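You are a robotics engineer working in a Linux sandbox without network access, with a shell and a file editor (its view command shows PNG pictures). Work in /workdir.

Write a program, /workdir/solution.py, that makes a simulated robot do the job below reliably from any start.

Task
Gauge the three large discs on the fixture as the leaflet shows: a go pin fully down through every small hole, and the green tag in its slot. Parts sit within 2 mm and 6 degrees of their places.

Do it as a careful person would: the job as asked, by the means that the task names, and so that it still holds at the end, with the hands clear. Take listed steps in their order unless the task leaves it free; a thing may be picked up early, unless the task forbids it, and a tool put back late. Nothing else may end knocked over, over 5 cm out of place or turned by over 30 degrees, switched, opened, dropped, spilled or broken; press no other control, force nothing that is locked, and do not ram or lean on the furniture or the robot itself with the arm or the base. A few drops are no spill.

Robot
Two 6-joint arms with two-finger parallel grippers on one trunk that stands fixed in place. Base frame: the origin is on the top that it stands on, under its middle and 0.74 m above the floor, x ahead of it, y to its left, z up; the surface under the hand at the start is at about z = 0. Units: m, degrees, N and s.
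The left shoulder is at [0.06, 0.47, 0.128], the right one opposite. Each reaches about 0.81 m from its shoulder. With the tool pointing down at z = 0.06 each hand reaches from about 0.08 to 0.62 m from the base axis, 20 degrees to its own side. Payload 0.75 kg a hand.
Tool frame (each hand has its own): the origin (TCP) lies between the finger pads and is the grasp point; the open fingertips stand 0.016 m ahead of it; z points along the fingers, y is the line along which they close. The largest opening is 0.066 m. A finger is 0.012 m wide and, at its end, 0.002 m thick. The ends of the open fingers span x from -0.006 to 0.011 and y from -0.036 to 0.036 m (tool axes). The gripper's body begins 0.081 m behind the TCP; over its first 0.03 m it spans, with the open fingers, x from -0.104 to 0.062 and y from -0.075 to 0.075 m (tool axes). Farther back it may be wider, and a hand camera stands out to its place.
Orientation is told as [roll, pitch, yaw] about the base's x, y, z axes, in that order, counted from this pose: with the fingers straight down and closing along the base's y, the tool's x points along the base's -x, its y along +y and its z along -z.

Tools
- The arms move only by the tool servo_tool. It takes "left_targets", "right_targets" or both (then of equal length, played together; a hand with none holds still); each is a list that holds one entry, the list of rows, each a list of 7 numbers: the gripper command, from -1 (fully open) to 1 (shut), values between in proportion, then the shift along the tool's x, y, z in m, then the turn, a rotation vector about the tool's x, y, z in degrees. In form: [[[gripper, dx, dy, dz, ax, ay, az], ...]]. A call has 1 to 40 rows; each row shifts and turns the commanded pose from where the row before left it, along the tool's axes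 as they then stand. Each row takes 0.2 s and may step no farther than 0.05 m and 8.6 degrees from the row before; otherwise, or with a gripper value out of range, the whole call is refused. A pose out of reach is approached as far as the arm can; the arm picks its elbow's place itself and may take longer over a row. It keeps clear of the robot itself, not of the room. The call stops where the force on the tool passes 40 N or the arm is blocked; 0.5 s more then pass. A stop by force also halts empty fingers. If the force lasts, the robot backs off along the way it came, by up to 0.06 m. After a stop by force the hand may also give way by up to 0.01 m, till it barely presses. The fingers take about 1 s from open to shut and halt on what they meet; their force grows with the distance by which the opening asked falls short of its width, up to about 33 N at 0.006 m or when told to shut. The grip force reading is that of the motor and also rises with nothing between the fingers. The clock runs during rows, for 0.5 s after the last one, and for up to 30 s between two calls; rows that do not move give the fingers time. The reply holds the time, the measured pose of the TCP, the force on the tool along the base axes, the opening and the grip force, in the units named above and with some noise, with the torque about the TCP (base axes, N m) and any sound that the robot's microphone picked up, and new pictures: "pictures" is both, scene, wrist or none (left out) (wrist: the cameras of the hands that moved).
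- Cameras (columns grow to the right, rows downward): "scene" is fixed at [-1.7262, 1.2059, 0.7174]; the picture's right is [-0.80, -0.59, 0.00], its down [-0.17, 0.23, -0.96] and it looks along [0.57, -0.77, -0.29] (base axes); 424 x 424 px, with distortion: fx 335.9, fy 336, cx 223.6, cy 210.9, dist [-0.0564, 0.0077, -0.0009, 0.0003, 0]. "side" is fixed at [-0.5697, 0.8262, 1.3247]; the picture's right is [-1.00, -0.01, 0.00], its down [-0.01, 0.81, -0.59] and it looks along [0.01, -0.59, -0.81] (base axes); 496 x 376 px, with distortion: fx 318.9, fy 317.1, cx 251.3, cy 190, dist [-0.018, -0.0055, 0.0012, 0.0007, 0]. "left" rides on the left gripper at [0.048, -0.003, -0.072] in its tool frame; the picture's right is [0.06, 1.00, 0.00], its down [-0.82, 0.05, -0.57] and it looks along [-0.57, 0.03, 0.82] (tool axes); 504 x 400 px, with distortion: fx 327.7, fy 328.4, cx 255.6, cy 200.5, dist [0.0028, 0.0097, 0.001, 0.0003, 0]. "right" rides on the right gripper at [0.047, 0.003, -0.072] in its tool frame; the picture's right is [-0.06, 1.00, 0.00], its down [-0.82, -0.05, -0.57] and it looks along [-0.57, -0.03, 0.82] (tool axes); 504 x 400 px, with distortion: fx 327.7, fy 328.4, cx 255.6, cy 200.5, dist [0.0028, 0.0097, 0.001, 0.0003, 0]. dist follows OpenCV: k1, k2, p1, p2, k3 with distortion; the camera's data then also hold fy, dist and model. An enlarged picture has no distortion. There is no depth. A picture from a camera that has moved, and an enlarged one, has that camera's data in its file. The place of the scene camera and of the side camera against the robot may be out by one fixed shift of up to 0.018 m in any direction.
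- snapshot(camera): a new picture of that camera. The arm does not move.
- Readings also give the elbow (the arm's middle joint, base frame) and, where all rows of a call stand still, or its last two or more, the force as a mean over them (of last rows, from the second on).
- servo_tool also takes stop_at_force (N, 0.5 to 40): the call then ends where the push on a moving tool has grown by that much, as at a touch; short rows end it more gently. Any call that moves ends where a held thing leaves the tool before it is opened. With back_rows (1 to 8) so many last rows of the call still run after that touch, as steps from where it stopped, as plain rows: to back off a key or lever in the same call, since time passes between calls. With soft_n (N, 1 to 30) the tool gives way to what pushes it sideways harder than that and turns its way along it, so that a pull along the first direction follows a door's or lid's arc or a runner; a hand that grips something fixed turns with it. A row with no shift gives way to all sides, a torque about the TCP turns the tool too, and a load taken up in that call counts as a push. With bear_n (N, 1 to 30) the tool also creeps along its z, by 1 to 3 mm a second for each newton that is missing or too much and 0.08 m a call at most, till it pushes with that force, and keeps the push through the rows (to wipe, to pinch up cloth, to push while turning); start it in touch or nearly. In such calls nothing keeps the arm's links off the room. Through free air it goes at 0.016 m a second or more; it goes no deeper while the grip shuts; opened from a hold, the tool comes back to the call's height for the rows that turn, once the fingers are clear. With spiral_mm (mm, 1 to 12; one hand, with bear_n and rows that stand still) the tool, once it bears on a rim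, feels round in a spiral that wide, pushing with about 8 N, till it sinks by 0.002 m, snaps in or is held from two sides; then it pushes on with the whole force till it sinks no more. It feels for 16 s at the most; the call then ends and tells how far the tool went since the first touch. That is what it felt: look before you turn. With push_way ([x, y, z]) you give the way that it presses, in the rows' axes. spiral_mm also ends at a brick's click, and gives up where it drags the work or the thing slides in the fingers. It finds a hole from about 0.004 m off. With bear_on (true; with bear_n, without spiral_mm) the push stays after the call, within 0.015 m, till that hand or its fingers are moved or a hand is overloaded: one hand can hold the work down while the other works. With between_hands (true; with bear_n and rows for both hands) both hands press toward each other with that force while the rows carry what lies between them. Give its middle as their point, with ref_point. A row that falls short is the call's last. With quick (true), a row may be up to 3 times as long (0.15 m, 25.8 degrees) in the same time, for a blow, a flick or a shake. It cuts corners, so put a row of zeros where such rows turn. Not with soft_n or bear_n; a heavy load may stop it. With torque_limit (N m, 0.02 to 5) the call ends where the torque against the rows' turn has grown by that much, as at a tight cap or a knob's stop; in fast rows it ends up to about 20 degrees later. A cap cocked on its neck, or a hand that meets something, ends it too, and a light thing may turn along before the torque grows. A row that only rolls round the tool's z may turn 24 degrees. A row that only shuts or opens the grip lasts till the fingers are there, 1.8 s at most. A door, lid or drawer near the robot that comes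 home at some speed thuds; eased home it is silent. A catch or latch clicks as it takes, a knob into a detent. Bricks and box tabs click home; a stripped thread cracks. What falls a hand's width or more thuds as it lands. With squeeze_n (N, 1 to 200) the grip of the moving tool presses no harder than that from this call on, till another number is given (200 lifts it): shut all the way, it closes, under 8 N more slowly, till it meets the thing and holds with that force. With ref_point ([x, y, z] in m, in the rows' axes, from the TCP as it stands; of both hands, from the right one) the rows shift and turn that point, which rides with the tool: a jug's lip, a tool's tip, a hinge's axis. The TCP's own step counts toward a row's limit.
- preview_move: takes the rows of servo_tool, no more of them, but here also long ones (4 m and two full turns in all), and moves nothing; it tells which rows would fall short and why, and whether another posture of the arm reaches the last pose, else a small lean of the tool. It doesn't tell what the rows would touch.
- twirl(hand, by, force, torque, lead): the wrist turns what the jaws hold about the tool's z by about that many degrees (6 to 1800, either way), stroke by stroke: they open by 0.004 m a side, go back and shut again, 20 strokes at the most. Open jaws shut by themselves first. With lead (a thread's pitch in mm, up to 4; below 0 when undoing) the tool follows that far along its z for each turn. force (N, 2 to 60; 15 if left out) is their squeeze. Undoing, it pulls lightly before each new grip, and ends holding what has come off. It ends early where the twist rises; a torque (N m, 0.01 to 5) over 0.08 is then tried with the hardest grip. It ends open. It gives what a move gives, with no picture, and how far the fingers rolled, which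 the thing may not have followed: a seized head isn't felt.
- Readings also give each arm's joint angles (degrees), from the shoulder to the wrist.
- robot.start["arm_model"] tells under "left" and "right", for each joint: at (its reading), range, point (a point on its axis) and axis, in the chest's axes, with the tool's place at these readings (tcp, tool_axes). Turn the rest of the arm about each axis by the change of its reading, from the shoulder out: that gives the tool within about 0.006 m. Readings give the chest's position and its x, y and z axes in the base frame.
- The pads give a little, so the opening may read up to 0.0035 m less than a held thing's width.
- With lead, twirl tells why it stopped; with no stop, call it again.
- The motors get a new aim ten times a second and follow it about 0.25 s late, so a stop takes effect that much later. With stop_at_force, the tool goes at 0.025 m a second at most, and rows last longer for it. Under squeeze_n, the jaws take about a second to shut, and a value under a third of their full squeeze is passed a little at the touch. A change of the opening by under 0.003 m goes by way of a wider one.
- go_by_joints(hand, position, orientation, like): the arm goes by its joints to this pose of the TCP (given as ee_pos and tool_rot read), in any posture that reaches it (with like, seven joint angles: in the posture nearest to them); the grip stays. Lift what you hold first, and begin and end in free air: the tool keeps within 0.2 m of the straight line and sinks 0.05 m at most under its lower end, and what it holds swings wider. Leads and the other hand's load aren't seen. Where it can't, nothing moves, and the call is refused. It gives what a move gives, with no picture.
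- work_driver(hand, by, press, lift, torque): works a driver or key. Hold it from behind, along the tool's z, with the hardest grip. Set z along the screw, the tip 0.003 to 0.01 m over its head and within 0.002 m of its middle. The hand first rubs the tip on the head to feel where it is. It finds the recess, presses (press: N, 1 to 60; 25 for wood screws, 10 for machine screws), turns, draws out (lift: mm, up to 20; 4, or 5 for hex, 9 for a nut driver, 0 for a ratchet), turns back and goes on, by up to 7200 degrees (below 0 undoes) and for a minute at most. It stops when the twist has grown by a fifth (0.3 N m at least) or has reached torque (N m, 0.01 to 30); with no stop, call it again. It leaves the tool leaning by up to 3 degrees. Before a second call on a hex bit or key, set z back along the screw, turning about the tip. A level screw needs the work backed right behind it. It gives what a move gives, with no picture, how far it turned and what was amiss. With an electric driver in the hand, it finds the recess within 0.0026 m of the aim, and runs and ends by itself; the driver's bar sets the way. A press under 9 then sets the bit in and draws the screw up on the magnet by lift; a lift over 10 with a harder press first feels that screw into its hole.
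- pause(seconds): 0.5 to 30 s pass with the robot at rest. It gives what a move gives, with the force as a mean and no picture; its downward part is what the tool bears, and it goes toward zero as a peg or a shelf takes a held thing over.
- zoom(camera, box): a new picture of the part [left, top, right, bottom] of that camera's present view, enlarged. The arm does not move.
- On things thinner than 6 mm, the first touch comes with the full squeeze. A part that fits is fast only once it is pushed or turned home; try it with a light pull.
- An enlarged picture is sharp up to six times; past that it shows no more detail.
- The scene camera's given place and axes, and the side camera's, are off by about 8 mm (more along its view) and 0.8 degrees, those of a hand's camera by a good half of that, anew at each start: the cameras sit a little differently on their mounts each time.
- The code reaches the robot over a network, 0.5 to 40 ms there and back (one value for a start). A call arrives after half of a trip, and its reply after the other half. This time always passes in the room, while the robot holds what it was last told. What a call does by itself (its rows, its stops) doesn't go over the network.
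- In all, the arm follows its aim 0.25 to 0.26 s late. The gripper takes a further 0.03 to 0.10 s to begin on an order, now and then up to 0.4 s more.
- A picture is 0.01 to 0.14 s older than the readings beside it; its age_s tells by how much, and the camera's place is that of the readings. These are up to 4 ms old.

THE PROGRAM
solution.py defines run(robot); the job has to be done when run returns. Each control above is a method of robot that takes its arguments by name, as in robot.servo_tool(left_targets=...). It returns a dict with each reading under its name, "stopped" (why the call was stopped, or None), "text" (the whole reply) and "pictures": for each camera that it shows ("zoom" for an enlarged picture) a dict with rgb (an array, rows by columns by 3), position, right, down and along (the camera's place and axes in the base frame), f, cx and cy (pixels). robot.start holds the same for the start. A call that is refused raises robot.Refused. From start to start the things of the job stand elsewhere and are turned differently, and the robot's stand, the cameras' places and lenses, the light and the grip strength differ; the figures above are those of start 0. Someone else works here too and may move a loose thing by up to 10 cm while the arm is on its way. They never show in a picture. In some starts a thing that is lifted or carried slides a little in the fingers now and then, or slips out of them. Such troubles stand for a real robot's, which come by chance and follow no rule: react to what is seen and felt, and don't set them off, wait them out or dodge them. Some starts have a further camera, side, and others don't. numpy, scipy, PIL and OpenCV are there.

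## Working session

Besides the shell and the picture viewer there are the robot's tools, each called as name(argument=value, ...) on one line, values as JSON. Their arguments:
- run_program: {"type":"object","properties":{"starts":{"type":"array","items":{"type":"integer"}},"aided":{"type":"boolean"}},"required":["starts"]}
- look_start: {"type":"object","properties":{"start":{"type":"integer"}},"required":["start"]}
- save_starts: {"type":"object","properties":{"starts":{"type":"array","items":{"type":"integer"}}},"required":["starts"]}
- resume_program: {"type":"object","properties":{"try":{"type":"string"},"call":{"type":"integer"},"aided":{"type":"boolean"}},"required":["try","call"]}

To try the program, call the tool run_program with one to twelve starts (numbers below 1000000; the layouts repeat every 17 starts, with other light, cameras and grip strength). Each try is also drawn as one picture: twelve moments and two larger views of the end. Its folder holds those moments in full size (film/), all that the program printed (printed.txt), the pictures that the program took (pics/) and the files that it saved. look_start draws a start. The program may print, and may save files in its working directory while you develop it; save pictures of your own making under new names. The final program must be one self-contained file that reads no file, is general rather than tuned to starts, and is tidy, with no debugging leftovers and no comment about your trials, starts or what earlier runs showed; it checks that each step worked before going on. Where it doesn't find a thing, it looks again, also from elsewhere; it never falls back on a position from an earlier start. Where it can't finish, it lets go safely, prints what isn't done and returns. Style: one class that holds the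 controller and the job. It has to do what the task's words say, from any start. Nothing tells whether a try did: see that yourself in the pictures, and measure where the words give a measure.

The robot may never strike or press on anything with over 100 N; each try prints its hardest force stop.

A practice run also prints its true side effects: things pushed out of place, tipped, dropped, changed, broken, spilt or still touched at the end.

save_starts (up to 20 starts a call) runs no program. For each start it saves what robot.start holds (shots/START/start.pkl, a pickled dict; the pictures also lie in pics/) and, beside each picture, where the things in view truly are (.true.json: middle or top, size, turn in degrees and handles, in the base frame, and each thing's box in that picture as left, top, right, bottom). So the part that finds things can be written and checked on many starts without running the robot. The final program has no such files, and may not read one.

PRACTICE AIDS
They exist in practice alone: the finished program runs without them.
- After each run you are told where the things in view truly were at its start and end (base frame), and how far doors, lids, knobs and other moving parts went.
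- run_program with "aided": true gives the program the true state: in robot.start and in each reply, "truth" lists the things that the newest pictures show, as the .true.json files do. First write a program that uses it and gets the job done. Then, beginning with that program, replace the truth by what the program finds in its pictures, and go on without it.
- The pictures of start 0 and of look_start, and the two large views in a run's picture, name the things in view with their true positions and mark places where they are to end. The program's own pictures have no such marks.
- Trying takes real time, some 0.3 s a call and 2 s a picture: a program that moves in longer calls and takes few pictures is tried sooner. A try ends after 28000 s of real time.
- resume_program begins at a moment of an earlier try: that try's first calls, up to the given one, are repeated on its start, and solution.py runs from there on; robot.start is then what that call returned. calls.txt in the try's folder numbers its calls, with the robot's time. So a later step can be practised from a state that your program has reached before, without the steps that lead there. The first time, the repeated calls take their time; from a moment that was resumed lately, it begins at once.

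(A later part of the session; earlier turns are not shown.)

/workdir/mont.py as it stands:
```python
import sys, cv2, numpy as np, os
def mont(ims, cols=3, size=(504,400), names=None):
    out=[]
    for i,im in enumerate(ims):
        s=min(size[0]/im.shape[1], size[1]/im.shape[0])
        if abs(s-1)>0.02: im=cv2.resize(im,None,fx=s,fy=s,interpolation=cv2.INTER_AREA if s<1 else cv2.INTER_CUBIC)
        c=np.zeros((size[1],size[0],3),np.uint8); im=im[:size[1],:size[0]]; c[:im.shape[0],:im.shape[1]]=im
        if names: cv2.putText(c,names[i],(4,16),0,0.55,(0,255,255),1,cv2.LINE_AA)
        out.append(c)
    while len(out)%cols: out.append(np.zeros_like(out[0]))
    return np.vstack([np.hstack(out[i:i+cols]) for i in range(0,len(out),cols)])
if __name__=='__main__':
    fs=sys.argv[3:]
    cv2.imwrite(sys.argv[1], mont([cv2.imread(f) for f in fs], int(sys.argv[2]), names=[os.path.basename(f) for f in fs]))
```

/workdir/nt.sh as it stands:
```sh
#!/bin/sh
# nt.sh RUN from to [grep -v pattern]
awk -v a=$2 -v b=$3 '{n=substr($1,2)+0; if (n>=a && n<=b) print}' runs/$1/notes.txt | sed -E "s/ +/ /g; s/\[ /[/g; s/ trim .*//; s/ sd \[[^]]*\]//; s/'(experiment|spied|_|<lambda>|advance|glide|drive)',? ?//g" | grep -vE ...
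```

```bash
cd /workdir && ls runs/036_start237/pics | tail -n 30; cat show.py; W=170 ./nt.sh 036_start237 240 301 | tail -n 40
```

```text
304_left.json
304_left.png
305_zoom.json
305_zoom.png
322_left.json
322_left.png
323_zoom.json
323_zoom.png
325_left.json
325_left.png
326_zoom.json
326_zoom.png
341_left.json
341_left.png
342_zoom.json
342_zoom.png
349_left.json
349_left.png
350_zoom.json
350_zoom.png
376_left.json
376_left.png
378_left.json
378_left.png
379_zoom.json
379_zoom.png
381_left.json
381_left.png
382_zoom.json
382_zoom.png
"""show.py RUN cols scale id id ... : pictures of a run with the fitted edges (negative id: bare)"""
import sys, glob, pickle, cv2, numpy as np
from types import SimpleNamespace
from mont import mont
def folder(run): return sorted(glob.glob(f'runs/{run}') or glob.glob(f'runs/{run}*'))[0]
def files(d): return [None]+sorted((f for f in glob.glob(d+'/pics/*.png') if '/000_' not in f),key=lambda f:int(f.split('/')[-1].split('_')[0]))
if __name__=='__main__':
    d=folder(sys.argv[1]); F=files(d); D=pickle.load(open(d+'/log.pkl','rb')); k=float(sys.argv[3]); ims=[]; names=[]
    for a in sys.argv[4:]:
        for i in (range(int(a.split(':')[0]),int(a.split(':')[1])+1) if ':' in a else [int(a)]):
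            im=cv2.resize(cv2.imread(F[abs(i)]),None,fx=k,fy=k,interpolation=cv2.INTER_CUBIC)
            for j,tag,U in D['fits']:
                if j==i:
                    for u in U: cv2.circle(im,(int(round(((u[0]+.5)*k-.5)*16)),int(round(((u[1]+.5)*k-.5)*16))),12,{'held':(255,0,255),'part':(0,255,255),'failed':(255,255,0)}.get(tag,(0,0,255)),-1,cv2.LINE_AA,4)
            ims.append(im); names.append(str(abs(i)))
    cv2.imwrite('my/a.png',mont(ims,int(sys.argv[2]),(int(504*k),int(400*k)),names))
[240 p55] settle True 2 from [-3.7 1. -1.2] to [-0.7 0.3 -0.8] [0. -0.2 -0.3]
[242 p57] held tag 155 null 37 10 0.32 best 37 10 0.32 moved [0.1 -0. 0.1 0. 0.4 -0. ] foot [6.9 -0. 44.8] w 1.1
[242 p57] see left fixture 202 1.0 innov [0.2 0.2 0.5 0. 0.1 0. ] at [103.1 -10.7 -0.4]
[250 p57] settle True 8 from [-0.5 0.6 -1.6] to [0. -0.2 0.7] [0.1 0. -0. ]
[259 p57] ease (0.0 -0.2 19.3 F2) (-0.3 0.9 16.9 F5) (-0.9 -0.2 15.7 F5) (-0.5 -1.1 15.6 F8) (-0.5 -1.6 15.5 F7) (-0.4 -1.8 15.4 F8) (-0.4 -1.3 13.6 F8) (-0.5 -1.2 13.1 F
[261 p57] ease (-0.0 0.0 -8.4 F10) (1.1 -1.4 -2.1 F-6) (1.2 -1.4 2.3 F-5)
[261 p57] ===== tag 1 from left t 361.4
[264 p59] held tag SLID 155 null 27 20 0.48 best 32 15 1.48 moved [-1.1 -0. -1.2 -0. -0.7 -0. ] foot [5. -0. 43.5] w 1.1
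[264 p59] see left fixture 420 1.0 innov [-0.1 -0.1 -0.6 -0. -0.1 -0. ] at [103.2 -10.8 -0.4]
[267 p59] settle True 2 from [2.2 0.2 1.9] to [0.4 0.6 -0.7] [0. -0.1 0.2]
[269 p61] held tag SLID 55 null 35 13 8.94 best 51 12 1.4 moved [3.5 0. 4.5 -0. -0.1 -0. ] foot [8.4 -0. 48. ] w 1.1
[269 p61] see left fixture 219 1.0 innov [-0.2 0.3 0.1 0. 0.2 -0. ] at [103.2 -10.7 -0.4]
[274 p61] settle True 5 from [0.7 0.4 -6.3] to [-0.8 0.5 1.3] [0. -0. -0.1]
[281 p61] ease (-0.9 0.5 19.7 F3) (-0.9 1.7 14.5 F2) (-0.9 1.5 11.6 F1) (-1.4 0.3 9.4 F5) (-1.1 -0.5 9.6 F7) (-0.9 -1.1 9.6 F8) (-0.8 -2.1 9.5 F7) (-0.7 -2.7 9.4 F11)
[283 p61] ease (-0.0 0.0 -9.0 F11) (0.9 -0.4 -2.2 F-5) (0.9 -0.8 0.4 F-6)
[283 p61] ===== tag 1 from left t 389.5
[286 p63] held tag 155 null 31 17 3.85 best 31 17 3.85 moved [0.2 0. 0.3 -0. 1.8 -0. ] foot [8.2 -0. 45.7] w 1.1
[286 p63] see left fixture 403 1.0 innov [0.1 -0.3 -0. 0. -0.1 0. ] at [103.2 -10.7 -0.4]
[287 p63] settle True 0 from [-0.7 -0.8 1.1] to [-0.7 -0.8 1.1] [0. 0.3 -0.6]
[289 p65] held tag SLID 155 null 31 21 2.73 best 37 12 12.25 moved [-2.8 -0. -3. -0. -3. 0. ] foot [2. -0. 42.7] w 1.1
[289 p65] see left fixture 225 1.0 innov [0.2 -0.1 0.2 -0. 0.1 0. ] at [103.3 -10.7 -0.4]
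[295 p65] settle True 6 from [-0.9 -4.7 6.5] to [-0.7 0.7 0.2] [0.1 -0.2 0.1]
[298 p65] ease (-0.6 0.7 18.7 F7) (-0.8 0.8 17.7 F8) (-0.7 1.1 16.4 F7) (-0.6 1.0 15.9 F9)
[301 p65] ease (0.0 -0.0 -6.0 F9) (-0.3 1.7 -5.5 F-4) (-0.8 3.3 -2.9 F-6) (-0.5 0.7 4.0 F-5)
[301 p65] ===== tag 1 from left t 414.6
```

```bash
cd /workdir && cat src/a_head.py
```

```text
"""Hole check: a disc and three go pins on each nest of the fixture, then the tag in its slot.

Lengths are in mm and angles in degrees; poses are 4 x 4 matrices. All things are found by
laying their outlines over the pictures of the hand cameras. The same pictures tell how far
each arm truly is from its readings.
"""
from functools import lru_cache
from itertools import product
from types import SimpleNamespace

import cv2
import numpy as np
from numpy.linalg import inv, norm
from scipy.ndimage import gaussian_filter1d, maximum_filter1d
from scipy.spatial.transform import Rotation

HANDS = ("left", "right")
SIDE = {"left": 1.0, "right": -1.0}

# The arm and its hand.
UPPER_ARM, ELBOW_CRANK, FOREARM, HAND = 305.85, 11.227, 300.0, 199.7
JOINT_LOW = np.array([-170.0, -100.0, 35.0, -120.0, 12.0, -168.0])
JOINT_HIGH = np.array([170.0, 66.0, 167.0, 120.0, 122.0, 168.0])
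OPEN = 66.0
FINGERTIP = 16.0
FINGERTIPS = np.array([(x, 0, FINGERTIP) for x in (-1.5, 3.5, 8.5)])
PINCH = np.array([2.5, 0.0, 8.0])
GRIPPER_BODY = np.array([(x, y, -81) for x in np.linspace(-104, 62, 13) for y in np.linspace(-75, 75, 11)
                         if abs(x) < 40 or abs(y) < 35] + [(0, 0, -HAND)])

# The parts, each with its origin in the middle of its foot.
DISC_RADIUS, DISC_HEIGHT, HOLE_CIRCLE, HOLE_RADIUS = 21.9, 5.0, 15.73, 3.04
PIN_LENGTH, SHANK_LENGTH, SHANK_RADIUS, HANDLE_RADIUS = 50.0, 18.0, 2.62, 5.9
TAG_HALF_WIDTH, TAG_HALF_THICK, TAG_HEIGHT = 25.0, 1.1, 56.0
TAG_PRINT = [(0, y, z) for y in range(-18, 19) for z in range(33, 52, 2)]

# The three stations: half depth, half width and height of the plate, and the places on it.
PLATES = {"fixture": (42.0, 150.0, 16.7), "rack": (57.5, 57.5, 16.5), "stand": (72.5, 75.0, 9.2)}
NESTS = ((0.0, 110.0), (0.0, 30.0), (0.0, -50.0))
NEST_RADIUS, NEST_TOP, SPIGOT_TOP = 20.75, 32.0, 40.4
SLOT, SLOT_TOP, SLOT_FLOOR = (10.0, -113.0), 34.0, 20.0
PEGS = ((40.0, 40.0), (-35.0, 40.0), (-35.0, -40.0))
PEG_SEAT, PEG_TOP = 23.7, 31.1
TAG_HOLDER, TAG_HOLDER_TOP, TAG_HOLDER_FLOOR = (40.0, -38.0), 22.0, 13.0
RACK_HOLES = tuple((x, y) for x in (-36.0, 0.0, 36.0) for y in (-36.0, 0.0, 36.0))
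RACK_FLOOR = 5.0
BENCH_HUE = (0.66, 1.0, 1.32)


# ---------------------------------------------------------------- poses and the arm

def pose(shift=(0, 0, 0), turn=(0, 0, 0)):
    """The pose with that origin and that rotation vector."""
    result = np.eye(4)
    result[:3, :3] = Rotation.from_rotvec(np.radians(turn)).as_matrix()
    result[:3, 3] = shift
    return result


def twist(of):
    """Shift and rotation vector of a pose."""
    return np.r_[of[:3, 3], np.degrees(Rotation.from_matrix(of[:3, :3]).as_rotvec())]


def upright(xy, z=0.0, yaw=0.0):
    return pose((xy[0], xy[1], z), (0, 0, yaw))


def raised(of, by):
    return pose((0, 0, by)) @ of


def carry(by, points):
    return np.asarray(points, float) @ by[:3, :3].T + by[:3, 3]


def wrap(angle, period=360.0):
    return (angle + period / 2) % period - period / 2


def bearing(vector):
    return np.degrees(np.arctan2(vector[1], vector[0]))


def towards(angle):
    return np.array([np.cos(np.radians(angle)), np.sin(np.radians(angle))])


def tilt(of):
    return np.degrees(np.arccos(np.clip(of[2, 2], -1, 1)))


def hand_pose(point, heading, lean):
    """The tool pinching at a point, its fingers leaning from plumb towards a heading."""
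    return pose(point, (0, 0, heading)) @ pose(turn=(0, 180 - lean, 0)) @ pose(-PINCH)


def forward(arm, q):
    """The tool's pose at six joint angles."""
    spin = -SIDE[arm.name]
    upper, fore = np.radians([q[1] + ELBOW_CRANK, q[1] + q[2]])
    wrist = (UPPER_ARM * np.sin(upper) + FOREARM * np.sin(fore), 0,
             UPPER_ARM * np.cos(upper) + FOREARM * np.cos(fore))
    hand = np.eye(4)
    hand[:3, :3] = Rotation.from_euler("ZYZ", [spin * q[3], q[4], spin * q[5]], True).as_matrix()
    hand[:3, 3] = HAND * hand[:3, 2]
    return pose(arm.shoulder, (0, 0, spin * q[0])) @ pose(wrist, (0, q[1] + q[2], 0)) @ hand


def inverse(arm, tool):
    """The six joint angles for a pose of the tool, with the elbow up."""
    spin = -SIDE[arm.name]
    wrist = tool[:3, 3] - HAND * tool[:3, 2] - arm.shoulder
    cosine = (wrist @ wrist - UPPER_ARM ** 2 - FOREARM ** 2) / (2 * UPPER_ARM * FOREARM)
    bend = np.arccos(np.clip(cosine, -1, 1))
    upper = (np.arctan2(norm(wrist[:2]), wrist[2])
             - np.arctan2(FOREARM * np.sin(bend), UPPER_ARM + FOREARM * np.cos(bend)))
    waist, upper, bend = bearing(wrist), np.degrees(upper), np.degrees(bend)
    forearm = Rotation.from_euler("ZY", [waist, upper + bend], True)
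    roll, pitch, turn = (forearm.inv() * Rotation.from_matrix(tool[:3, :3])).as_euler("ZYZ", True)
    return np.array([spin * waist, upper - ELBOW_CRANK, bend + ELBOW_CRANK,
                     spin * roll, pitch, spin * turn])


# ---------------------------------------------------------------- outlines of the things
# A shape is a list of edges and a list of convex solids that may hide them. Each row of an
# edge is a point, the way along the edge, the contrast (1: brighter on its left, -1: darker,
# 0: either) and how far off the model may be there. Each row of a solid is a bounding plane.

def ring(xy, z, radius, contrast=0, slop=0.1, count=None):
    angle = np.linspace(0, 2 * np.pi, count or int(12 + 2.5 * radius), endpoint=False)
    c, s, one = np.cos(angle), np.sin(angle), np.ones_like(angle)
    return np.c_[xy[0] + radius * c, xy[1] + radius * s, z * one, -s, c, 0 * one,
                 contrast * one, slop * one]


def stroke(start, end, contrast=0, slop=0.1, spacing=2.5):
    start, way = np.asarray(start, float), np.subtract(end, start)
    count = max(int(norm(way) / spacing) + 1, 4)
    points = start + np.outer((np.arange(count) + 0.5) / count, way)
    return np.c_[points, np.tile(np.r_[way / norm(way), contrast, slop], (count, 1))]


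def frame(xy, z, half_x, half_y, contrast=0, slop=0.1, corner=0.0, spacing=2.5):
    """A level rectangle without its corners."""
    ends = [np.array([xy[0] + i * half_x, xy[1] + j * half_y, z])
            for i, j in ((-1, -1), (1, -1), (1, 1), (-1, 1), (-1, -1))]
    cuts = [corner * (b - a) / norm(b - a) for a, b in zip(ends, ends[1:])]
    return np.vstack([stroke(a + cut, b - cut, contrast, slop, spacing)
                      for a, b, cut in zip(ends, ends[1:], cuts)])


def rod(eye, radius, low, high, slop):
    """The outline of a cylinder round the z axis. Each end is its z, its radius and the z where its chamfer begins."""
    half = np.degrees(np.arccos(min(radius / norm(eye[:2]), 1.0)))
    sides = [radius * towards(bearing(eye) + sign * half) for sign in (-1, 1)]
    edges = [stroke((*xy, low[2]), (*xy, high[2]), 0, slop, 1.5) for xy in sides]
    for z, end_radius, shoulder in (low, high):
        outer, inner = ring((0, 0), shoulder, radius, 0, 1.5 * slop, 28), ring((0, 0), z, end_radius, 0, 1.5 * slop, 28)
        out, sight = outer[:, :2] / radius, eye - outer[:, :3]
        sideways = (out * sight[:, :2]).sum(1)
        endways = np.sign(z - shoulder) * sight[:, 2]
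        chamfer_seen = sideways * abs(z - shoulder) + endways * (radius - end_radius) > 0
        edges += [outer[chamfer_seen != (sideways > 0)], inner[chamfer_seen != (endways > 0)]]
    return edges


def drum(xy, low, high, radius):
    sides = [(*towards(a), 0, -radius - towards(a) @ xy) for a in range(0, 360, 20)]
    return np.array(sides + [(0, 0, -1, low), (0, 0, 1, -high)])


def block(xy, low, high, half_x, half_y):
    return np.array([(1, 0, 0, -xy[0] - half_x), (-1, 0, 0, xy[0] - half_x),
                     (0, 1, 0, -xy[1] - half_y), (0, -1, 0, xy[1] - half_y),
                     (0, 0, -1, low), (0, 0, 1, -high)], float)


def hole_places(xy=(0.0, 0.0)):
    return [np.add(xy, HOLE_CIRCLE * towards(angle)) for angle in (120, 0, 240)]


def disc_shape(eye):
    """Rim, bore and small holes. Only the upper face has a dark recess round the bore."""
    z, bore = (DISC_HEIGHT, 8.92) if eye[2] > 0 else (0.0, 6.2)
    near, far = (ring((0, 0), abs(face - 0.15), DISC_RADIUS - 0.15, 0, 0.2) for face in (z, DISC_HEIGHT - z))
    sight = eye - far[:, :3]
    far = far[(far[:, :2] * sight[:, :2]).sum(1) > 0.3 * DISC_RADIUS * norm(sight, axis=1)]
    edges = [np.vstack([near, far]), ring((0, 0), z, bore, -bool(z), 0.05)]
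    edges += [ring(xy, z, HOLE_RADIUS, 0, 0.05) for xy in hole_places()]
    return edges, [drum((0, 0), 0, DISC_HEIGHT, DISC_RADIUS)]


def pin_shape(eye):
    edges = rod(eye, SHANK_RADIUS, (0, 1.3, 2), (SHANK_LENGTH + 2, 1, SHANK_LENGTH), 0.06)
    edges += rod(eye, HANDLE_RADIUS, (SHANK_LENGTH, 4.6, SHANK_LENGTH + 1.3), (PIN_LENGTH, 5.2, PIN_LENGTH - 0.7), 0.12)
    return edges, [drum((0, 0), SHANK_LENGTH + 1.3, PIN_LENGTH - 0.7, HANDLE_RADIUS),
                   drum((0, 0), 2, SHANK_LENGTH, SHANK_RADIUS)]


def tag_shape(eye):
    near_x, near_y = np.copysign([TAG_HALF_THICK, TAG_HALF_WIDTH], eye[:2])
    edges = [frame((0, 0), z, TAG_HALF_THICK, TAG_HALF_WIDTH, 0, 0.15, 0.3, 5) for z in (0, TAG_HEIGHT)]
    edges += [stroke((*xy, 1), (*xy, TAG_HEIGHT - 1), 0, 0.15, 5) for xy in ((near_x, -near_y), (-near_x, near_y))]
    return edges, [block((0, 0), 0, TAG_HEIGHT, TAG_HALF_THICK, TAG_HALF_WIDTH)]


DISC_TURNS = [pose(turn=(0, 0, turn)) for turn in sorted(range(-60, 60, 10), key=abs)]
PART_SHAPES = {"disc": disc_shape, "pin": pin_shape, "tag": tag_shape}
# The corners of each part's body; a pin's body is its handle.
BODIES = {"disc": np.vstack([ring((0, 0), z, DISC_RADIUS, count=20)[:, :3] for z in (0, DISC_HEIGHT)]),
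          "pin": np.vstack([ring((0, 0), z, HANDLE_RADIUS, count=12)[:, :3]
                            for z in (SHANK_LENGTH + 0.7, PIN_LENGTH - 0.3)]),
          "tag": np.array([(x, y, z) for x in (-1, 1) for y in (-1, 0, 1) for z in (0, 0.5, 1)])
          * (TAG_HALF_THICK, TAG_HALF_WIDTH, TAG_HEIGHT)}
MIDDLES = {kind: pose(corners.mean(0)) for kind, corners in BODIES.items()}


def station_shape(name):
    half_x, half_y, top = PLATES[name]
    edges = [frame((0, 0), top, half_x, half_y, 0 if name == "fixture" else 1, 0.25, 4)]
    solids = [block((0, 0), 0, top, half_x, half_y)]
    if name == "fixture":
        for xy in NESTS:
            edges += [ring(xy, NEST_TOP, NEST_RADIUS, 1, 0.12), ring(xy, SPIGOT_TOP, 4.25, 0, 0.2)]
            edges += [ring(hole, NEST_TOP, 2.8, -1) for hole in hole_places(xy)]
            solids += [drum(xy, 0, NEST_TOP, NEST_RADIUS), drum(xy, top, SPIGOT_TOP, 6)]
        edges += [frame(SLOT, SLOT_TOP, 9, 31, 1, 0.25, 3), frame(SLOT, SLOT_TOP, 1.55, 25.6, -1, 0.25)]
        solids.append(block(SLOT, top, SLOT_TOP, 9, 31))
    elif name == "stand":
        for xy in PEGS:
            edges.append(ring(xy, PEG_TOP, 4.25))
            solids += [drum(xy, top, PEG_SEAT, 12), drum(xy, top, PEG_TOP, 5)]
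        edges.append(frame(TAG_HOLDER, TAG_HOLDER_TOP, 9, 31, 0, 0.3, 3))
        solids.append(block(TAG_HOLDER, top, TAG_HOLDER_TOP, 9, 31))
    else:
        edges += [ring(xy, top + 0.3, 3.3, -1, 0.15) for xy in RACK_HOLES]
    if name != "fixture":
        edges.append(frame((0, 0), 0.3, half_x, half_y, 0, 0.4, 4))
    return edges, solids


def placed(shape, at):
    edges = [np.c_[carry(at, e[:, :3]), e[:, 3:6] @ at[:3, :3].T, e[:, 6:]] for e in shape[0]]
    return edges, [solid @ inv(at) for solid in shape[1]]


def finger_outline(opening, side):
    """Corners of a finger's outline as the hand camera sees it, in the tool's frame."""
    y = opening / 2 - 0.075
    corners = np.array([(17.2, y + 22.1, -29), (8.53, y + 1.6, FINGERTIP), (8.53, y, FINGERTIP),
                        (-1.47, y, FINGERTIP), (-21.4, y + 5.6, -39)])
    return corners * (1, side, 1)


@lru_cache
def hand_points(opening):
    """Points on the outside of the fingers and of the gripper's body, in the tool's frame."""
    tip = np.array([corner + (0, y, 0) for corner in FINGERTIPS for y in (0, 2)])
    root = np.array([(x, y, -45) for x in (-23, 0, 20) for y in (6, 29)])
    finger = np.linspace(tip, root, 8).reshape(-1, 3) + (0, opening / 2, 0)
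    return np.vstack([finger, finger * (1, -1, 1), GRIPPER_BODY])


def gaps(points, solids):
    """How far each solid is from the nearest of the points; below 0 where one lies inside it."""
    starts = np.cumsum([0] + [len(solid) for solid in solids[:-1]])
    planes = np.vstack(solids)
    return np.maximum.reduceat(planes[:, :3] @ points.T + planes[:, 3:], starts).min(1)


def crowding(points, solids):
    """A cost that passes 1 where a point touches a solid."""
    return np.exp(-gaps(points, solids) / 2.5).sum()


# ---------------------------------------------------------------- pictures

def white_balance(picture):
    """Gains that give the bench its true blue, whatever the colour cast of the camera and the light."""
    pixels = cv2.blur(np.float32(picture["rgb"]), (5, 5)).reshape(-1, 3) + 1
    red, green, blue = pixels.T
    bench = pixels[(blue > 1.25 * red) & (green > 0.7 * np.median(green))]
    return np.float32(BENCH_HUE / np.median(np.vstack([BENCH_HUE, bench / bench[:, 1:2]]), axis=0))


def make_view(picture, balance=1.0):
    rgb = cv2.GaussianBlur(np.asarray(picture["rgb"], np.float32), (0, 0), 0.6)
    softer = cv2.GaussianBlur(rgb, (0, 0), 1.6)
    return SimpleNamespace(
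        rgb=rgb, soft=cv2.GaussianBlur(rgb, (0, 0), 1.0) * balance, free=np.ones(rgb.shape[:2], np.uint8),
        slopes=[cv2.Sobel(softer, -1, *order, scale=0.125) for order in ((1, 0), (0, 1))],
        focal=np.array([picture["f"], picture.get("fy", picture["f"])]),
        centre=np.array([picture["cx"], picture["cy"]]), dist=picture.get("dist", np.zeros(5)))


def project(view, points):
    """Pixels of points given in the camera's frame."""
    x, y = np.moveaxis(points[..., :2] / np.maximum(points[..., 2:], 1.0), -1, 0)
    k1, k2, p1, p2, _ = view.dist
    r2 = np.minimum(x * x + y * y, 1.5)
    near = r2 < 1.5
    scale = 1 + k1 * r2 + k2 * r2 * r2
    bent = np.stack([x * scale + near * (2 * p1 * x * y + p2 * (r2 + 2 * x * x)),
                     y * scale + near * (2 * p2 * x * y + p1 * (r2 + 2 * y * y))], -1)
    return np.clip(view.centre + view.focal * bent, -2e4, 2e4)


def sample(image, pixels, border=cv2.BORDER_CONSTANT):
    """Values of an image at a grid or a list of pixels."""
    grid = np.asarray(pixels, np.float32)
    values = cv2.remap(image, grid.reshape(len(grid), -1, 2), None, cv2.INTER_LINEAR, None, border)
    return values.reshape(grid.shape[:-1] + image.shape[2:])


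def roughness(view, points):
    """How much the free part of a picture changes from each of these points to the next."""
    pixels = project(view, points)
    values = sample(view.rgb, pixels, cv2.BORDER_REPLICATE)[sample(view.free, pixels) > 0]
    return np.abs(np.diff(values, axis=0)).sum()


def silhouette(view, corners):
    return cv2.convexHull(project(view, corners).round().astype(np.int32))


def cover(view, polygon):
    """Mark a polygon of pixels, and a margin round it, as not free."""
    cv2.fillPoly(view.free, [polygon], 0)
    cv2.polylines(view.free, [polygon], True, 0, int(4 + view.focal[0] / 100))
    for slope in view.slopes:
        slope[view.free == 0] = 0


def colours(view, pixels):
    """Which pixels are free, which of these show the blue bench and which something green, and their shade."""
    red, green, blue = np.moveaxis(sample(view.soft, pixels) + 1, -1, 0)
    free = sample(view.free, pixels) > 0
    return SimpleNamespace(free=free, bench=free & (blue > 1.4 * red) & (blue > 1.14 * green),
                           green=free & (green > 1.13 * blue) & (green > 1.04 * red), shade=green)


def green_patches(view):
    """A picture in which each patch of green has its own number, and the sizes of the patches."""
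    green = colours(view, np.indices(view.free.shape[::-1]).T).green
    numbers = cv2.connectedComponents(np.uint8(green))[1]
    return numbers, np.bincount(numbers.ravel())


def overlap(view, corners):
    """How well, from 0 to 1, a body's silhouette agrees with the green patches that it touches."""
    numbers, sizes = view.patches
    inside = cv2.fillConvexPoly(np.zeros_like(view.free), silhouette(view, corners), 1) & view.free
    hits = np.bincount(numbers[inside > 0], minlength=len(sizes))
    return hits[1:].sum() / (hits[0] + sizes[1:][hits[1:] > 0].sum() + 30)


def unhidden(points, eye, solids):
    """Which points the eye sees past the solids."""
    seen = np.ones(len(points), bool)
    for solid in solids:
        at_eye = solid[:, :3] @ eye + solid[:, 3] + 0.25
        rate = (points - eye) @ solid[:, :3].T
        rate[np.abs(rate) < 1e-9] = 1e-9
        crossing = -at_eye / rate
        enters = np.where(rate < 0, crossing, 0).max(1)
        leaves = np.where(rate > 0, crossing, 1).min(1)
        seen &= enters >= np.minimum(leaves, 1)
    return seen


def visible_edges(view, edges, at):
    """The rows of edges that lie in the free part of a view, their pixels and left normals."""
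    points = carry(at, edges[:, :3])
    pixels = project(view, points)
    along = project(view, carry(at, edges[:, :3] + 0.1 * edges[:, 3:6])) - pixels
    length = norm(along, axis=1) + 1e-9
    size = np.array(view.free.shape[::-1])
    keep = np.all((pixels > 3) & (pixels < size - 4), 1) & (points[:, 2] > 15)
    keep &= length * points[:, 2] / view.focal[0] > 0.015
    if keep.any():
        keep &= sample(view.free, pixels) > 0
    normals = along[:, ::-1] * (1, -1) / length[:, None]
    return edges[keep], pixels[keep], normals[keep]


def edges_across(view, pixels, normals, contrast, reach):
    """Offsets and strengths of the four clearest steps in colour along each normal."""
    steps = np.arange(-np.ceil(reach) - 3, np.ceil(reach) + 3.1, 0.5)
    line = pixels[:, None] + steps[:, None] * normals[:, None]
    aside = normals[:, None, ::-1] * (1, -1)
    colour = sum(sample(view.rgb, line + k * aside, cv2.BORDER_REPLICATE) for k in (-1, 0, 1)) / 3
    slope = 2 * gaussian_filter1d(colour, 1.4, axis=1, order=1)
    strength = norm(slope, axis=2) / np.sqrt(3)
    before, after = np.roll(strength, 1, 1), np.roll(strength, -1, 1)
    peak = (strength > before) & (strength >= after) & (np.abs(steps) <= reach + 1)
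    peak &= (strength > 1.8) & (strength > 0.3 * maximum_filter1d(strength, 21, axis=1))
    peak &= (contrast[:, None] * slope.sum(2) >= 0) & (sample(view.free, line) > 0)
    offsets = steps + 0.25 * (before - after) / np.minimum(before + after - 2 * strength, -1e-6)
    best = np.argsort(-strength * peak, axis=1)[:, :4]
    return np.take_along_axis(offsets * peak, best, 1), np.take_along_axis(strength * peak, best, 1)


def outline(view, shape, at):
    edges = np.vstack(shape[0])
    return visible_edges(view, edges[unhidden(edges[:, :3], inv(at)[:3, 3], shape[1])], at)


def evidence(view, edges, grid, normals):
    """From 0 to 1, how clearly each row of edges shows at each pixel in its row of the grid."""
    gx, gy = (sample(slope, grid) for slope in view.slopes)
    nx, ny = normals.astype(np.float32).T[:, :, None, None]
    slope, skew = gx * nx + gy * ny, gx * ny - gy * nx
    strength = np.maximum(norm(slope, axis=2) - norm(skew, axis=2), 0)
    strength *= edges[:, 6:7] * slope.sum(2) >= 0
    return strength / (strength + 6)


def slide_onto(view, shape, at, reach):
    """Shift a shape across the view, by up to reach pixels, to where most edges lie under it."""
    edges, pixels, normals = outline(view, shape, at)
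    if len(edges) < 10:
        return at
    depth = carry(at, edges[:, :3])[:, 2]
    ticks = np.arange(-(reach // 2), reach // 2 + 1) * 2.0
    shifts = np.stack(np.meshgrid(ticks, ticks), -1).reshape(-1, 2)
    grid = pixels[:, None] + shifts * (np.median(depth) / depth)[:, None, None]
    score = evidence(view, edges, grid, normals).sum(0) * (1 - 0.1 * (norm(shifts, axis=1) / reach) ** 2)
    return pose((*(shifts[score.argmax()] * np.median(depth) / view.focal), 0)) @ at


def clearness(view, shape, at, length):
    """From 0 to about 1, how clearly and how much of an outline of about that length shows."""
    edges, pixels, normals = outline(view, shape, at)
    if len(edges) == 0:
        return 0.0
    spaced = np.unique(pixels * at[2, 3] / view.focal // 2, axis=0, return_index=True)[1]
    return 2 * evidence(view, edges, pixels[:, None], normals)[spaced].sum() / (len(spaced) + length / 2)


def fit_shape(views, shape, at, doubt, pivot=np.eye(4), reaches=(8, 4, 2), expected=None):
    """Refine the pose of a shape in the camera's frame so that its edges lie on those seen.

    doubt is how far it may be from the expected pose, along and about the pivot's axes.
    Gives the pose, its covariance at the pivot, and the number and share of edges that fit.
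    """
    all_edges = np.vstack(shape[0])
    expected = at if expected is None else expected
    prior = np.diag(1.0 / np.square(doubt))
    for reach in reaches:
        in_sight = all_edges[unhidden(all_edges[:, :3], inv(at)[:3, 3], shape[1])]
        nudged = [at @ pivot @ pose(d[:3], d[3:]) @ inv(pivot) for d in 0.01 * np.eye(6)]
        found = []
        for view in views:
            edges, pixels, normals = visible_edges(view, in_sight, at)
            if len(edges) == 0:
                continue
            span = reach * np.sqrt(view.focal[0] / 330)
            rates = [((project(view, carry(p, edges[:, :3])) - pixels) * normals).sum(1) / 0.01
                     for p in nudged]
            blur = np.hypot(0.35, edges[:, 7] * view.focal[0] / carry(at, edges[:, :3])[:, 2])
            found.append((*edges_across(view, pixels, normals, edges[:, 6], span),
                          np.transpose(rates), blur, np.full(len(edges), span)))
        if sum(len(item[0]) for item in found) < 12:
            return SimpleNamespace(pose=at, covariance=inv(prior), count=0, misses=0, share=0.0, surprise=0.0)
        offsets, strength, rates, blur, span = (np.concatenate(c) for c in zip(*found))
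        so_far = twist(inv(pivot) @ inv(expected) @ at @ pivot)
        step = np.zeros(6)
        for share in (0.5, 0.4, 0.3, 0.2, 0.15, 0.1):
            width = np.hypot(blur, share * span)[:, None]
            miss = offsets - (rates @ step)[:, None]
            weight = strength / (strength + 4) * np.exp(-0.25 * (miss / width) ** 2)
            weight /= (weight.sum(1, keepdims=True) + 0.15) * 3 * width ** 2
            information = rates.T @ (rates * weight.sum(1)[:, None]) + prior
            step = np.linalg.solve(information, rates.T @ (weight * offsets).sum(1) - prior @ so_far)
        at = at @ pivot @ pose(step[:3], step[3:]) @ inv(pivot)
    fits = ((np.abs(offsets - (rates @ step)[:, None]) < 2 * blur[:, None]) & (strength > 0)).any(1)
    return SimpleNamespace(pose=at, covariance=inv(information), count=fits.sum(), misses=(~fits).sum(),
                           share=fits.mean(), surprise=np.square((so_far + step) / doubt).sum())


def merit(fit):
    """How strongly the edges speak for a fit, less how unlikely its pose was."""
    return fit.count - 2 * fit.misses - 1.5 * fit.surprise


def judge(view, kind, shape, at):
    """A score up to about 1 for how well a part's outline and colour show at a pose."""
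    if kind == "disc":
        facing = abs(at[:3, 2] @ at[:3, 3]) > 0.4 * norm(at[:3, 3])
        return clearness(view, shape, at, 260) * facing * sample(view.free, project(view, at[None, :3, 3]))[0]
    return 0.65 * clearness(view, shape, at, 130) + 0.35 * overlap(view, carry(at, BODIES[kind]))


def fit_loose(views, kind, shape, at):
    """Fit a part that may lie any way up, from a rough pose. Gives its score and its pose."""
    view, middle, doubt = views[-1], MIDDLES[kind], [12, 12, 12, 10, 10, 0.1 if kind == "pin" else 10]
    at = fit_shape(views[:1], shape, at, doubt, middle, (5, 3)).pose
    edges, solids = PART_SHAPES[kind](inv(at)[:3, 3])
    if kind == "disc":
        recess = [edges.pop(1)], []
        at = max(at @ DISC_TURNS, key=lambda turned: judge(views[0], kind, (edges, solids), turned))
    at = fit_shape(views, (edges, solids), at, doubt, middle, (5, 4, 3, 2)).pose
    flipped = at @ middle @ pose(turn=(180, 0, 0)) @ inv(middle)
    if kind == "tag" and abs(inv(at)[0, 3]) > 0.2 * norm(at[:3, 3]):
        at = max(at, flipped, key=lambda way: roughness(view, carry(way, TAG_PRINT)))
    elif kind == "disc" and inv(at)[2, 3] > 0 and clearness(view, recess, at, 60) < 0.2:
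        at = flipped
    return judge(view, kind, PART_SHAPES[kind](inv(at)[:3, 3]), at), at


def plate_candidates(view, camera, name, around):
    """Likely poses of a station's plate: patches of its size and shade that the bench surrounds."""
    half_x, half_y, top = PLATES[name]
    cell = 3.0
    ticks = np.arange(-130, 131) * cell
    xs, ys = np.meshgrid(around[0] + ticks, around[1] + ticks)
    seen = colours(view, project(view, carry(inv(camera), np.stack([xs, ys, np.full_like(xs, top)], -1))))
    if seen.bench.sum() < 100:
        return []
    pale = seen.shade > np.median(seen.shade[seen.bench])
    match = np.where(pale == (name != "fixture"), 1.0, 0.3 if name == "fixture" else -0.3)
    inside = (seen.free * np.where(seen.bench, -1.0, match)).astype(np.float32)
    outside = (seen.free * np.where(seen.bench, 0.5, -2.0)).astype(np.float32)
    reach = int(np.hypot(half_x + 18, half_y + 18) / cell) + 1
    u, v = np.meshgrid(*[np.arange(-reach, reach + 1) * cell] * 2)
    found = []
    for yaw in range(-90, 90, 4):
        c, s = towards(yaw)
        beyond = np.maximum(np.abs(c * u + s * v) - half_x, np.abs(c * v - s * u) - half_y)
        plate, border = np.float32(beyond < 0), np.float32((beyond > 3) & (beyond < 18))
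        score = (cv2.filter2D(inside, -1, plate) + cv2.filter2D(outside, -1, border)) / plate.sum()
        peaks = (score == cv2.dilate(score, np.ones((25, 25)))) & (score > 0.35)
        found += [(s, x, y, yaw) for s, x, y in zip(score[peaks], xs[peaks], ys[peaks])]
    kept = []
    for _, x, y, yaw in sorted(found, reverse=True):
        if len(kept) < 3 and all(np.hypot(x - k[0], y - k[1]) > 60 for k in kept):
            kept.append((x, y, yaw))
    pitch = NESTS[0][1] - NESTS[1][1]
    ways = product((0, 180), (0, -pitch, pitch)) if name == "fixture" else product(range(0, 360, 90), [0])
    return [upright((x, y), 0, yaw + turn) @ pose((0, shift, 0)) for (x, y, yaw), (turn, shift) in product(kept, ways)]
```

```bash
cd /workdir && python show.py 036_start237 3 1.2 56 57 66 67 68 69 70 72 74; grep -n "=====" runs/036_start237/notes.txt | cut -c1-80; grep -n "held tag" runs/036_start237/notes.txt | cut -c1-200
```

```text
11:[20 p9] ===== tag 1 from stand t 39.3
21:[35 p12] ===== tag 1 from left t 56.2
28:[46 p12] ===== tag 1 from None t 80.2
37:[51 p15] ===== tag 1 from fixture t 94.8
47:[74 p21] ===== tag 1 from left t 119.7
56:[96 p25] ===== tag 1 from left t 147.2
65:[115 p29] ===== tag 1 from left t 175.3
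74:[136 p33] ===== tag 1 from left t 201.4
83:[151 p37] ===== tag 1 from left t 223.1
92:[173 p41] ===== tag 1 from left t 253.4
101:[189 p45] ===== tag 1 from left t 271.0
110:[210 p49] ===== tag 1 from left t 297.1
119:[234 p53] ===== tag 1 from left t 325.3
128:[261 p57] ===== tag 1 from left t 361.4
137:[283 p61] ===== tag 1 from left t 389.5
146:[301 p65] ===== tag 1 from left t 414.6
48:[77 p23]   held tag   155 null 34 15 0.37 best 34 15 0.37 moved [-0.2 -0.   0.1  0.  -0.  -0. ] foot [ 8.4 -0.  44.2] w 1.1
51:[82 p25]   held tag SLID  155 null 36 15 8.84 best 39 15 1.32 moved [ 1.1 -0.   2.3  0.  -0.2 -0. ] foot [ 9.6 -0.  46.5] w 1.1
57:[99 p27]   held tag SLID  155 null 34 20 0.56 best 35 14 0.61 moved [-1.4 -0.  -2.3 -0.   0.5 -0. ] foot [ 8.5 -0.  44.1] w 1.1
60:[104 p29]   held tag SLID  155 null 27 22 1.81 best 32 13 0.81 moved [-2.8 -0.  -3.3  0.  -0.3 -0. ] foot [ 5.5 -0.  40.8] w 1.1
66:[118 p31]   held tag   155 null 34 11 0.76 best 34 11 0.76 moved [-0.3 -0.   0.1  0.  -0.3 -0. ] foot [ 5. -0. 41.] w 1.1
69:[122 p33]   held tag SLID  55 null 33 12 1.45 best 40 9 0.29 moved [ 2.9 -0.   4.3  0.  -0.1 -0. ] foot [ 8.3 -0.  45.1] w 1.1
75:[139 p35]   held tag SLID  155 null 38 14 8.06 best 34 11 0.85 moved [-2.7 -0.  -3.3  0.  -0.5 -0. ] foot [ 5.3 -0.  41.9] w 1.1
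78:[144 p37]   held tag   155 null 35 9 3.48 best 35 9 3.48 moved [-0.8 -0.  -0.1  0.  -0.8 -0. ] foot [ 4.  -0.  41.9] w 1.1
84:[154 p39]   held tag SLID  155 null 31 13 3.35 best 38 11 1.58 moved [ 4.   0.   5.5 -0.   1.2 -0. ] foot [10.  -0.  47.4] w 1.1
87:[159 p41]   held tag   155 null 39 13 0.81 best 39 13 0.81 moved [-0.3 -0.   0.3  0.   0.  -0. ] foot [ 9.7 -0.  47.6] w 1.1
93:[176 p43]   held tag   155 null 33 18 0.16 best 33 18 0.16 moved [-0.1  0.   0.  -0.   0.1 -0. ] foot [10.  -0.  47.4] w 1.1
96:[179 p45]   held tag   155 null 36 15 0.13 best 36 15 0.13 moved [ 0.  -0.  -0.   0.   0.2 -0. ] foot [10.2 -0.  47.3] w 1.1
102:[192 p47]   held tag   155 null 34 17 0.22 best 34 17 0.22 moved [-0.1  0.   0.  -0.   0.1  0. ] foot [10.  -0.  47.4] w 1.1
105:[197 p49]   held tag   155 null 39 12 0.15 best 39 12 0.15 moved [-0.1 -0.   0.1  0.   0.1 -0. ] foot [10.  -0.  47.4] w 1.1
111:[213 p51]   held tag SLID  155 null 34 15 4.82 best 33 12 0.43 moved [-2.2 -0.  -2.6  0.  -0.1 -0. ] foot [ 4.3 -0.  40.2] w 1.1
114:[219 p53]   held tag SLID  55 null 32 13 0.55 best 44 6 0.89 moved [ 5.7 -0.   7.4 -0.  -0.4 -0. ] foot [ 9.8 -0.  47.6] w 1.1
120:[237 p55]   held tag SLID  155 null 34 18 2.11 best 34 13 1.54 moved [-2.5  0.  -3.1 -0.  -1.1 -0. ] foot [ 6.6 -0.  44.7] w 1.1
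123:[242 p57]   held tag   155 null 37 10 0.32 best 37 10 0.32 moved [ 0.1 -0.   0.1  0.   0.4 -0. ] foot [ 6.9 -0.  44.8] w 1.1
129:[264 p59]   held tag SLID  155 null 27 20 0.48 best 32 15 1.48 moved [-1.1 -0.  -1.2 -0.  -0.7 -0. ] foot [ 5.  -0.  43.5] w 1.1
132:[269 p61]   held tag SLID  55 null 35 13 8.94 best 51 12 1.4 moved [ 3.5  0.   4.5 -0.  -0.1 -0. ] foot [ 8.4 -0.  48. ] w 1.1
138:[286 p63]   held tag   155 null 31 17 3.85 best 31 17 3.85 moved [ 0.2  0.   0.3 -0.   1.8 -0. ] foot [ 8.2 -0.  45.7] w 1.1
141:[289 p65]   held tag SLID  155 null 31 21 2.73 best 37 12 12.25 moved [-2.8 -0.  -3.  -0.  -3.   0. ] foot [ 2.  -0.  42.7] w 1.1
147:[304 p67]   held tag SLID  55 null 30 17 0.82 best 35 6 0.57 moved [-1.8 -0.  -3.6  0.  -0.2 -0. ] foot [ 0.1 -0.  39.1] w 1.1
150:[311 p69]   held tag SLID  155 null 28 14 0.42 best 47 13 3.18 moved [ 5.9 -0.  10.6 -0.  -1.7 -0. ] foot [ 5.  -0.  49.6] w 1.1
```

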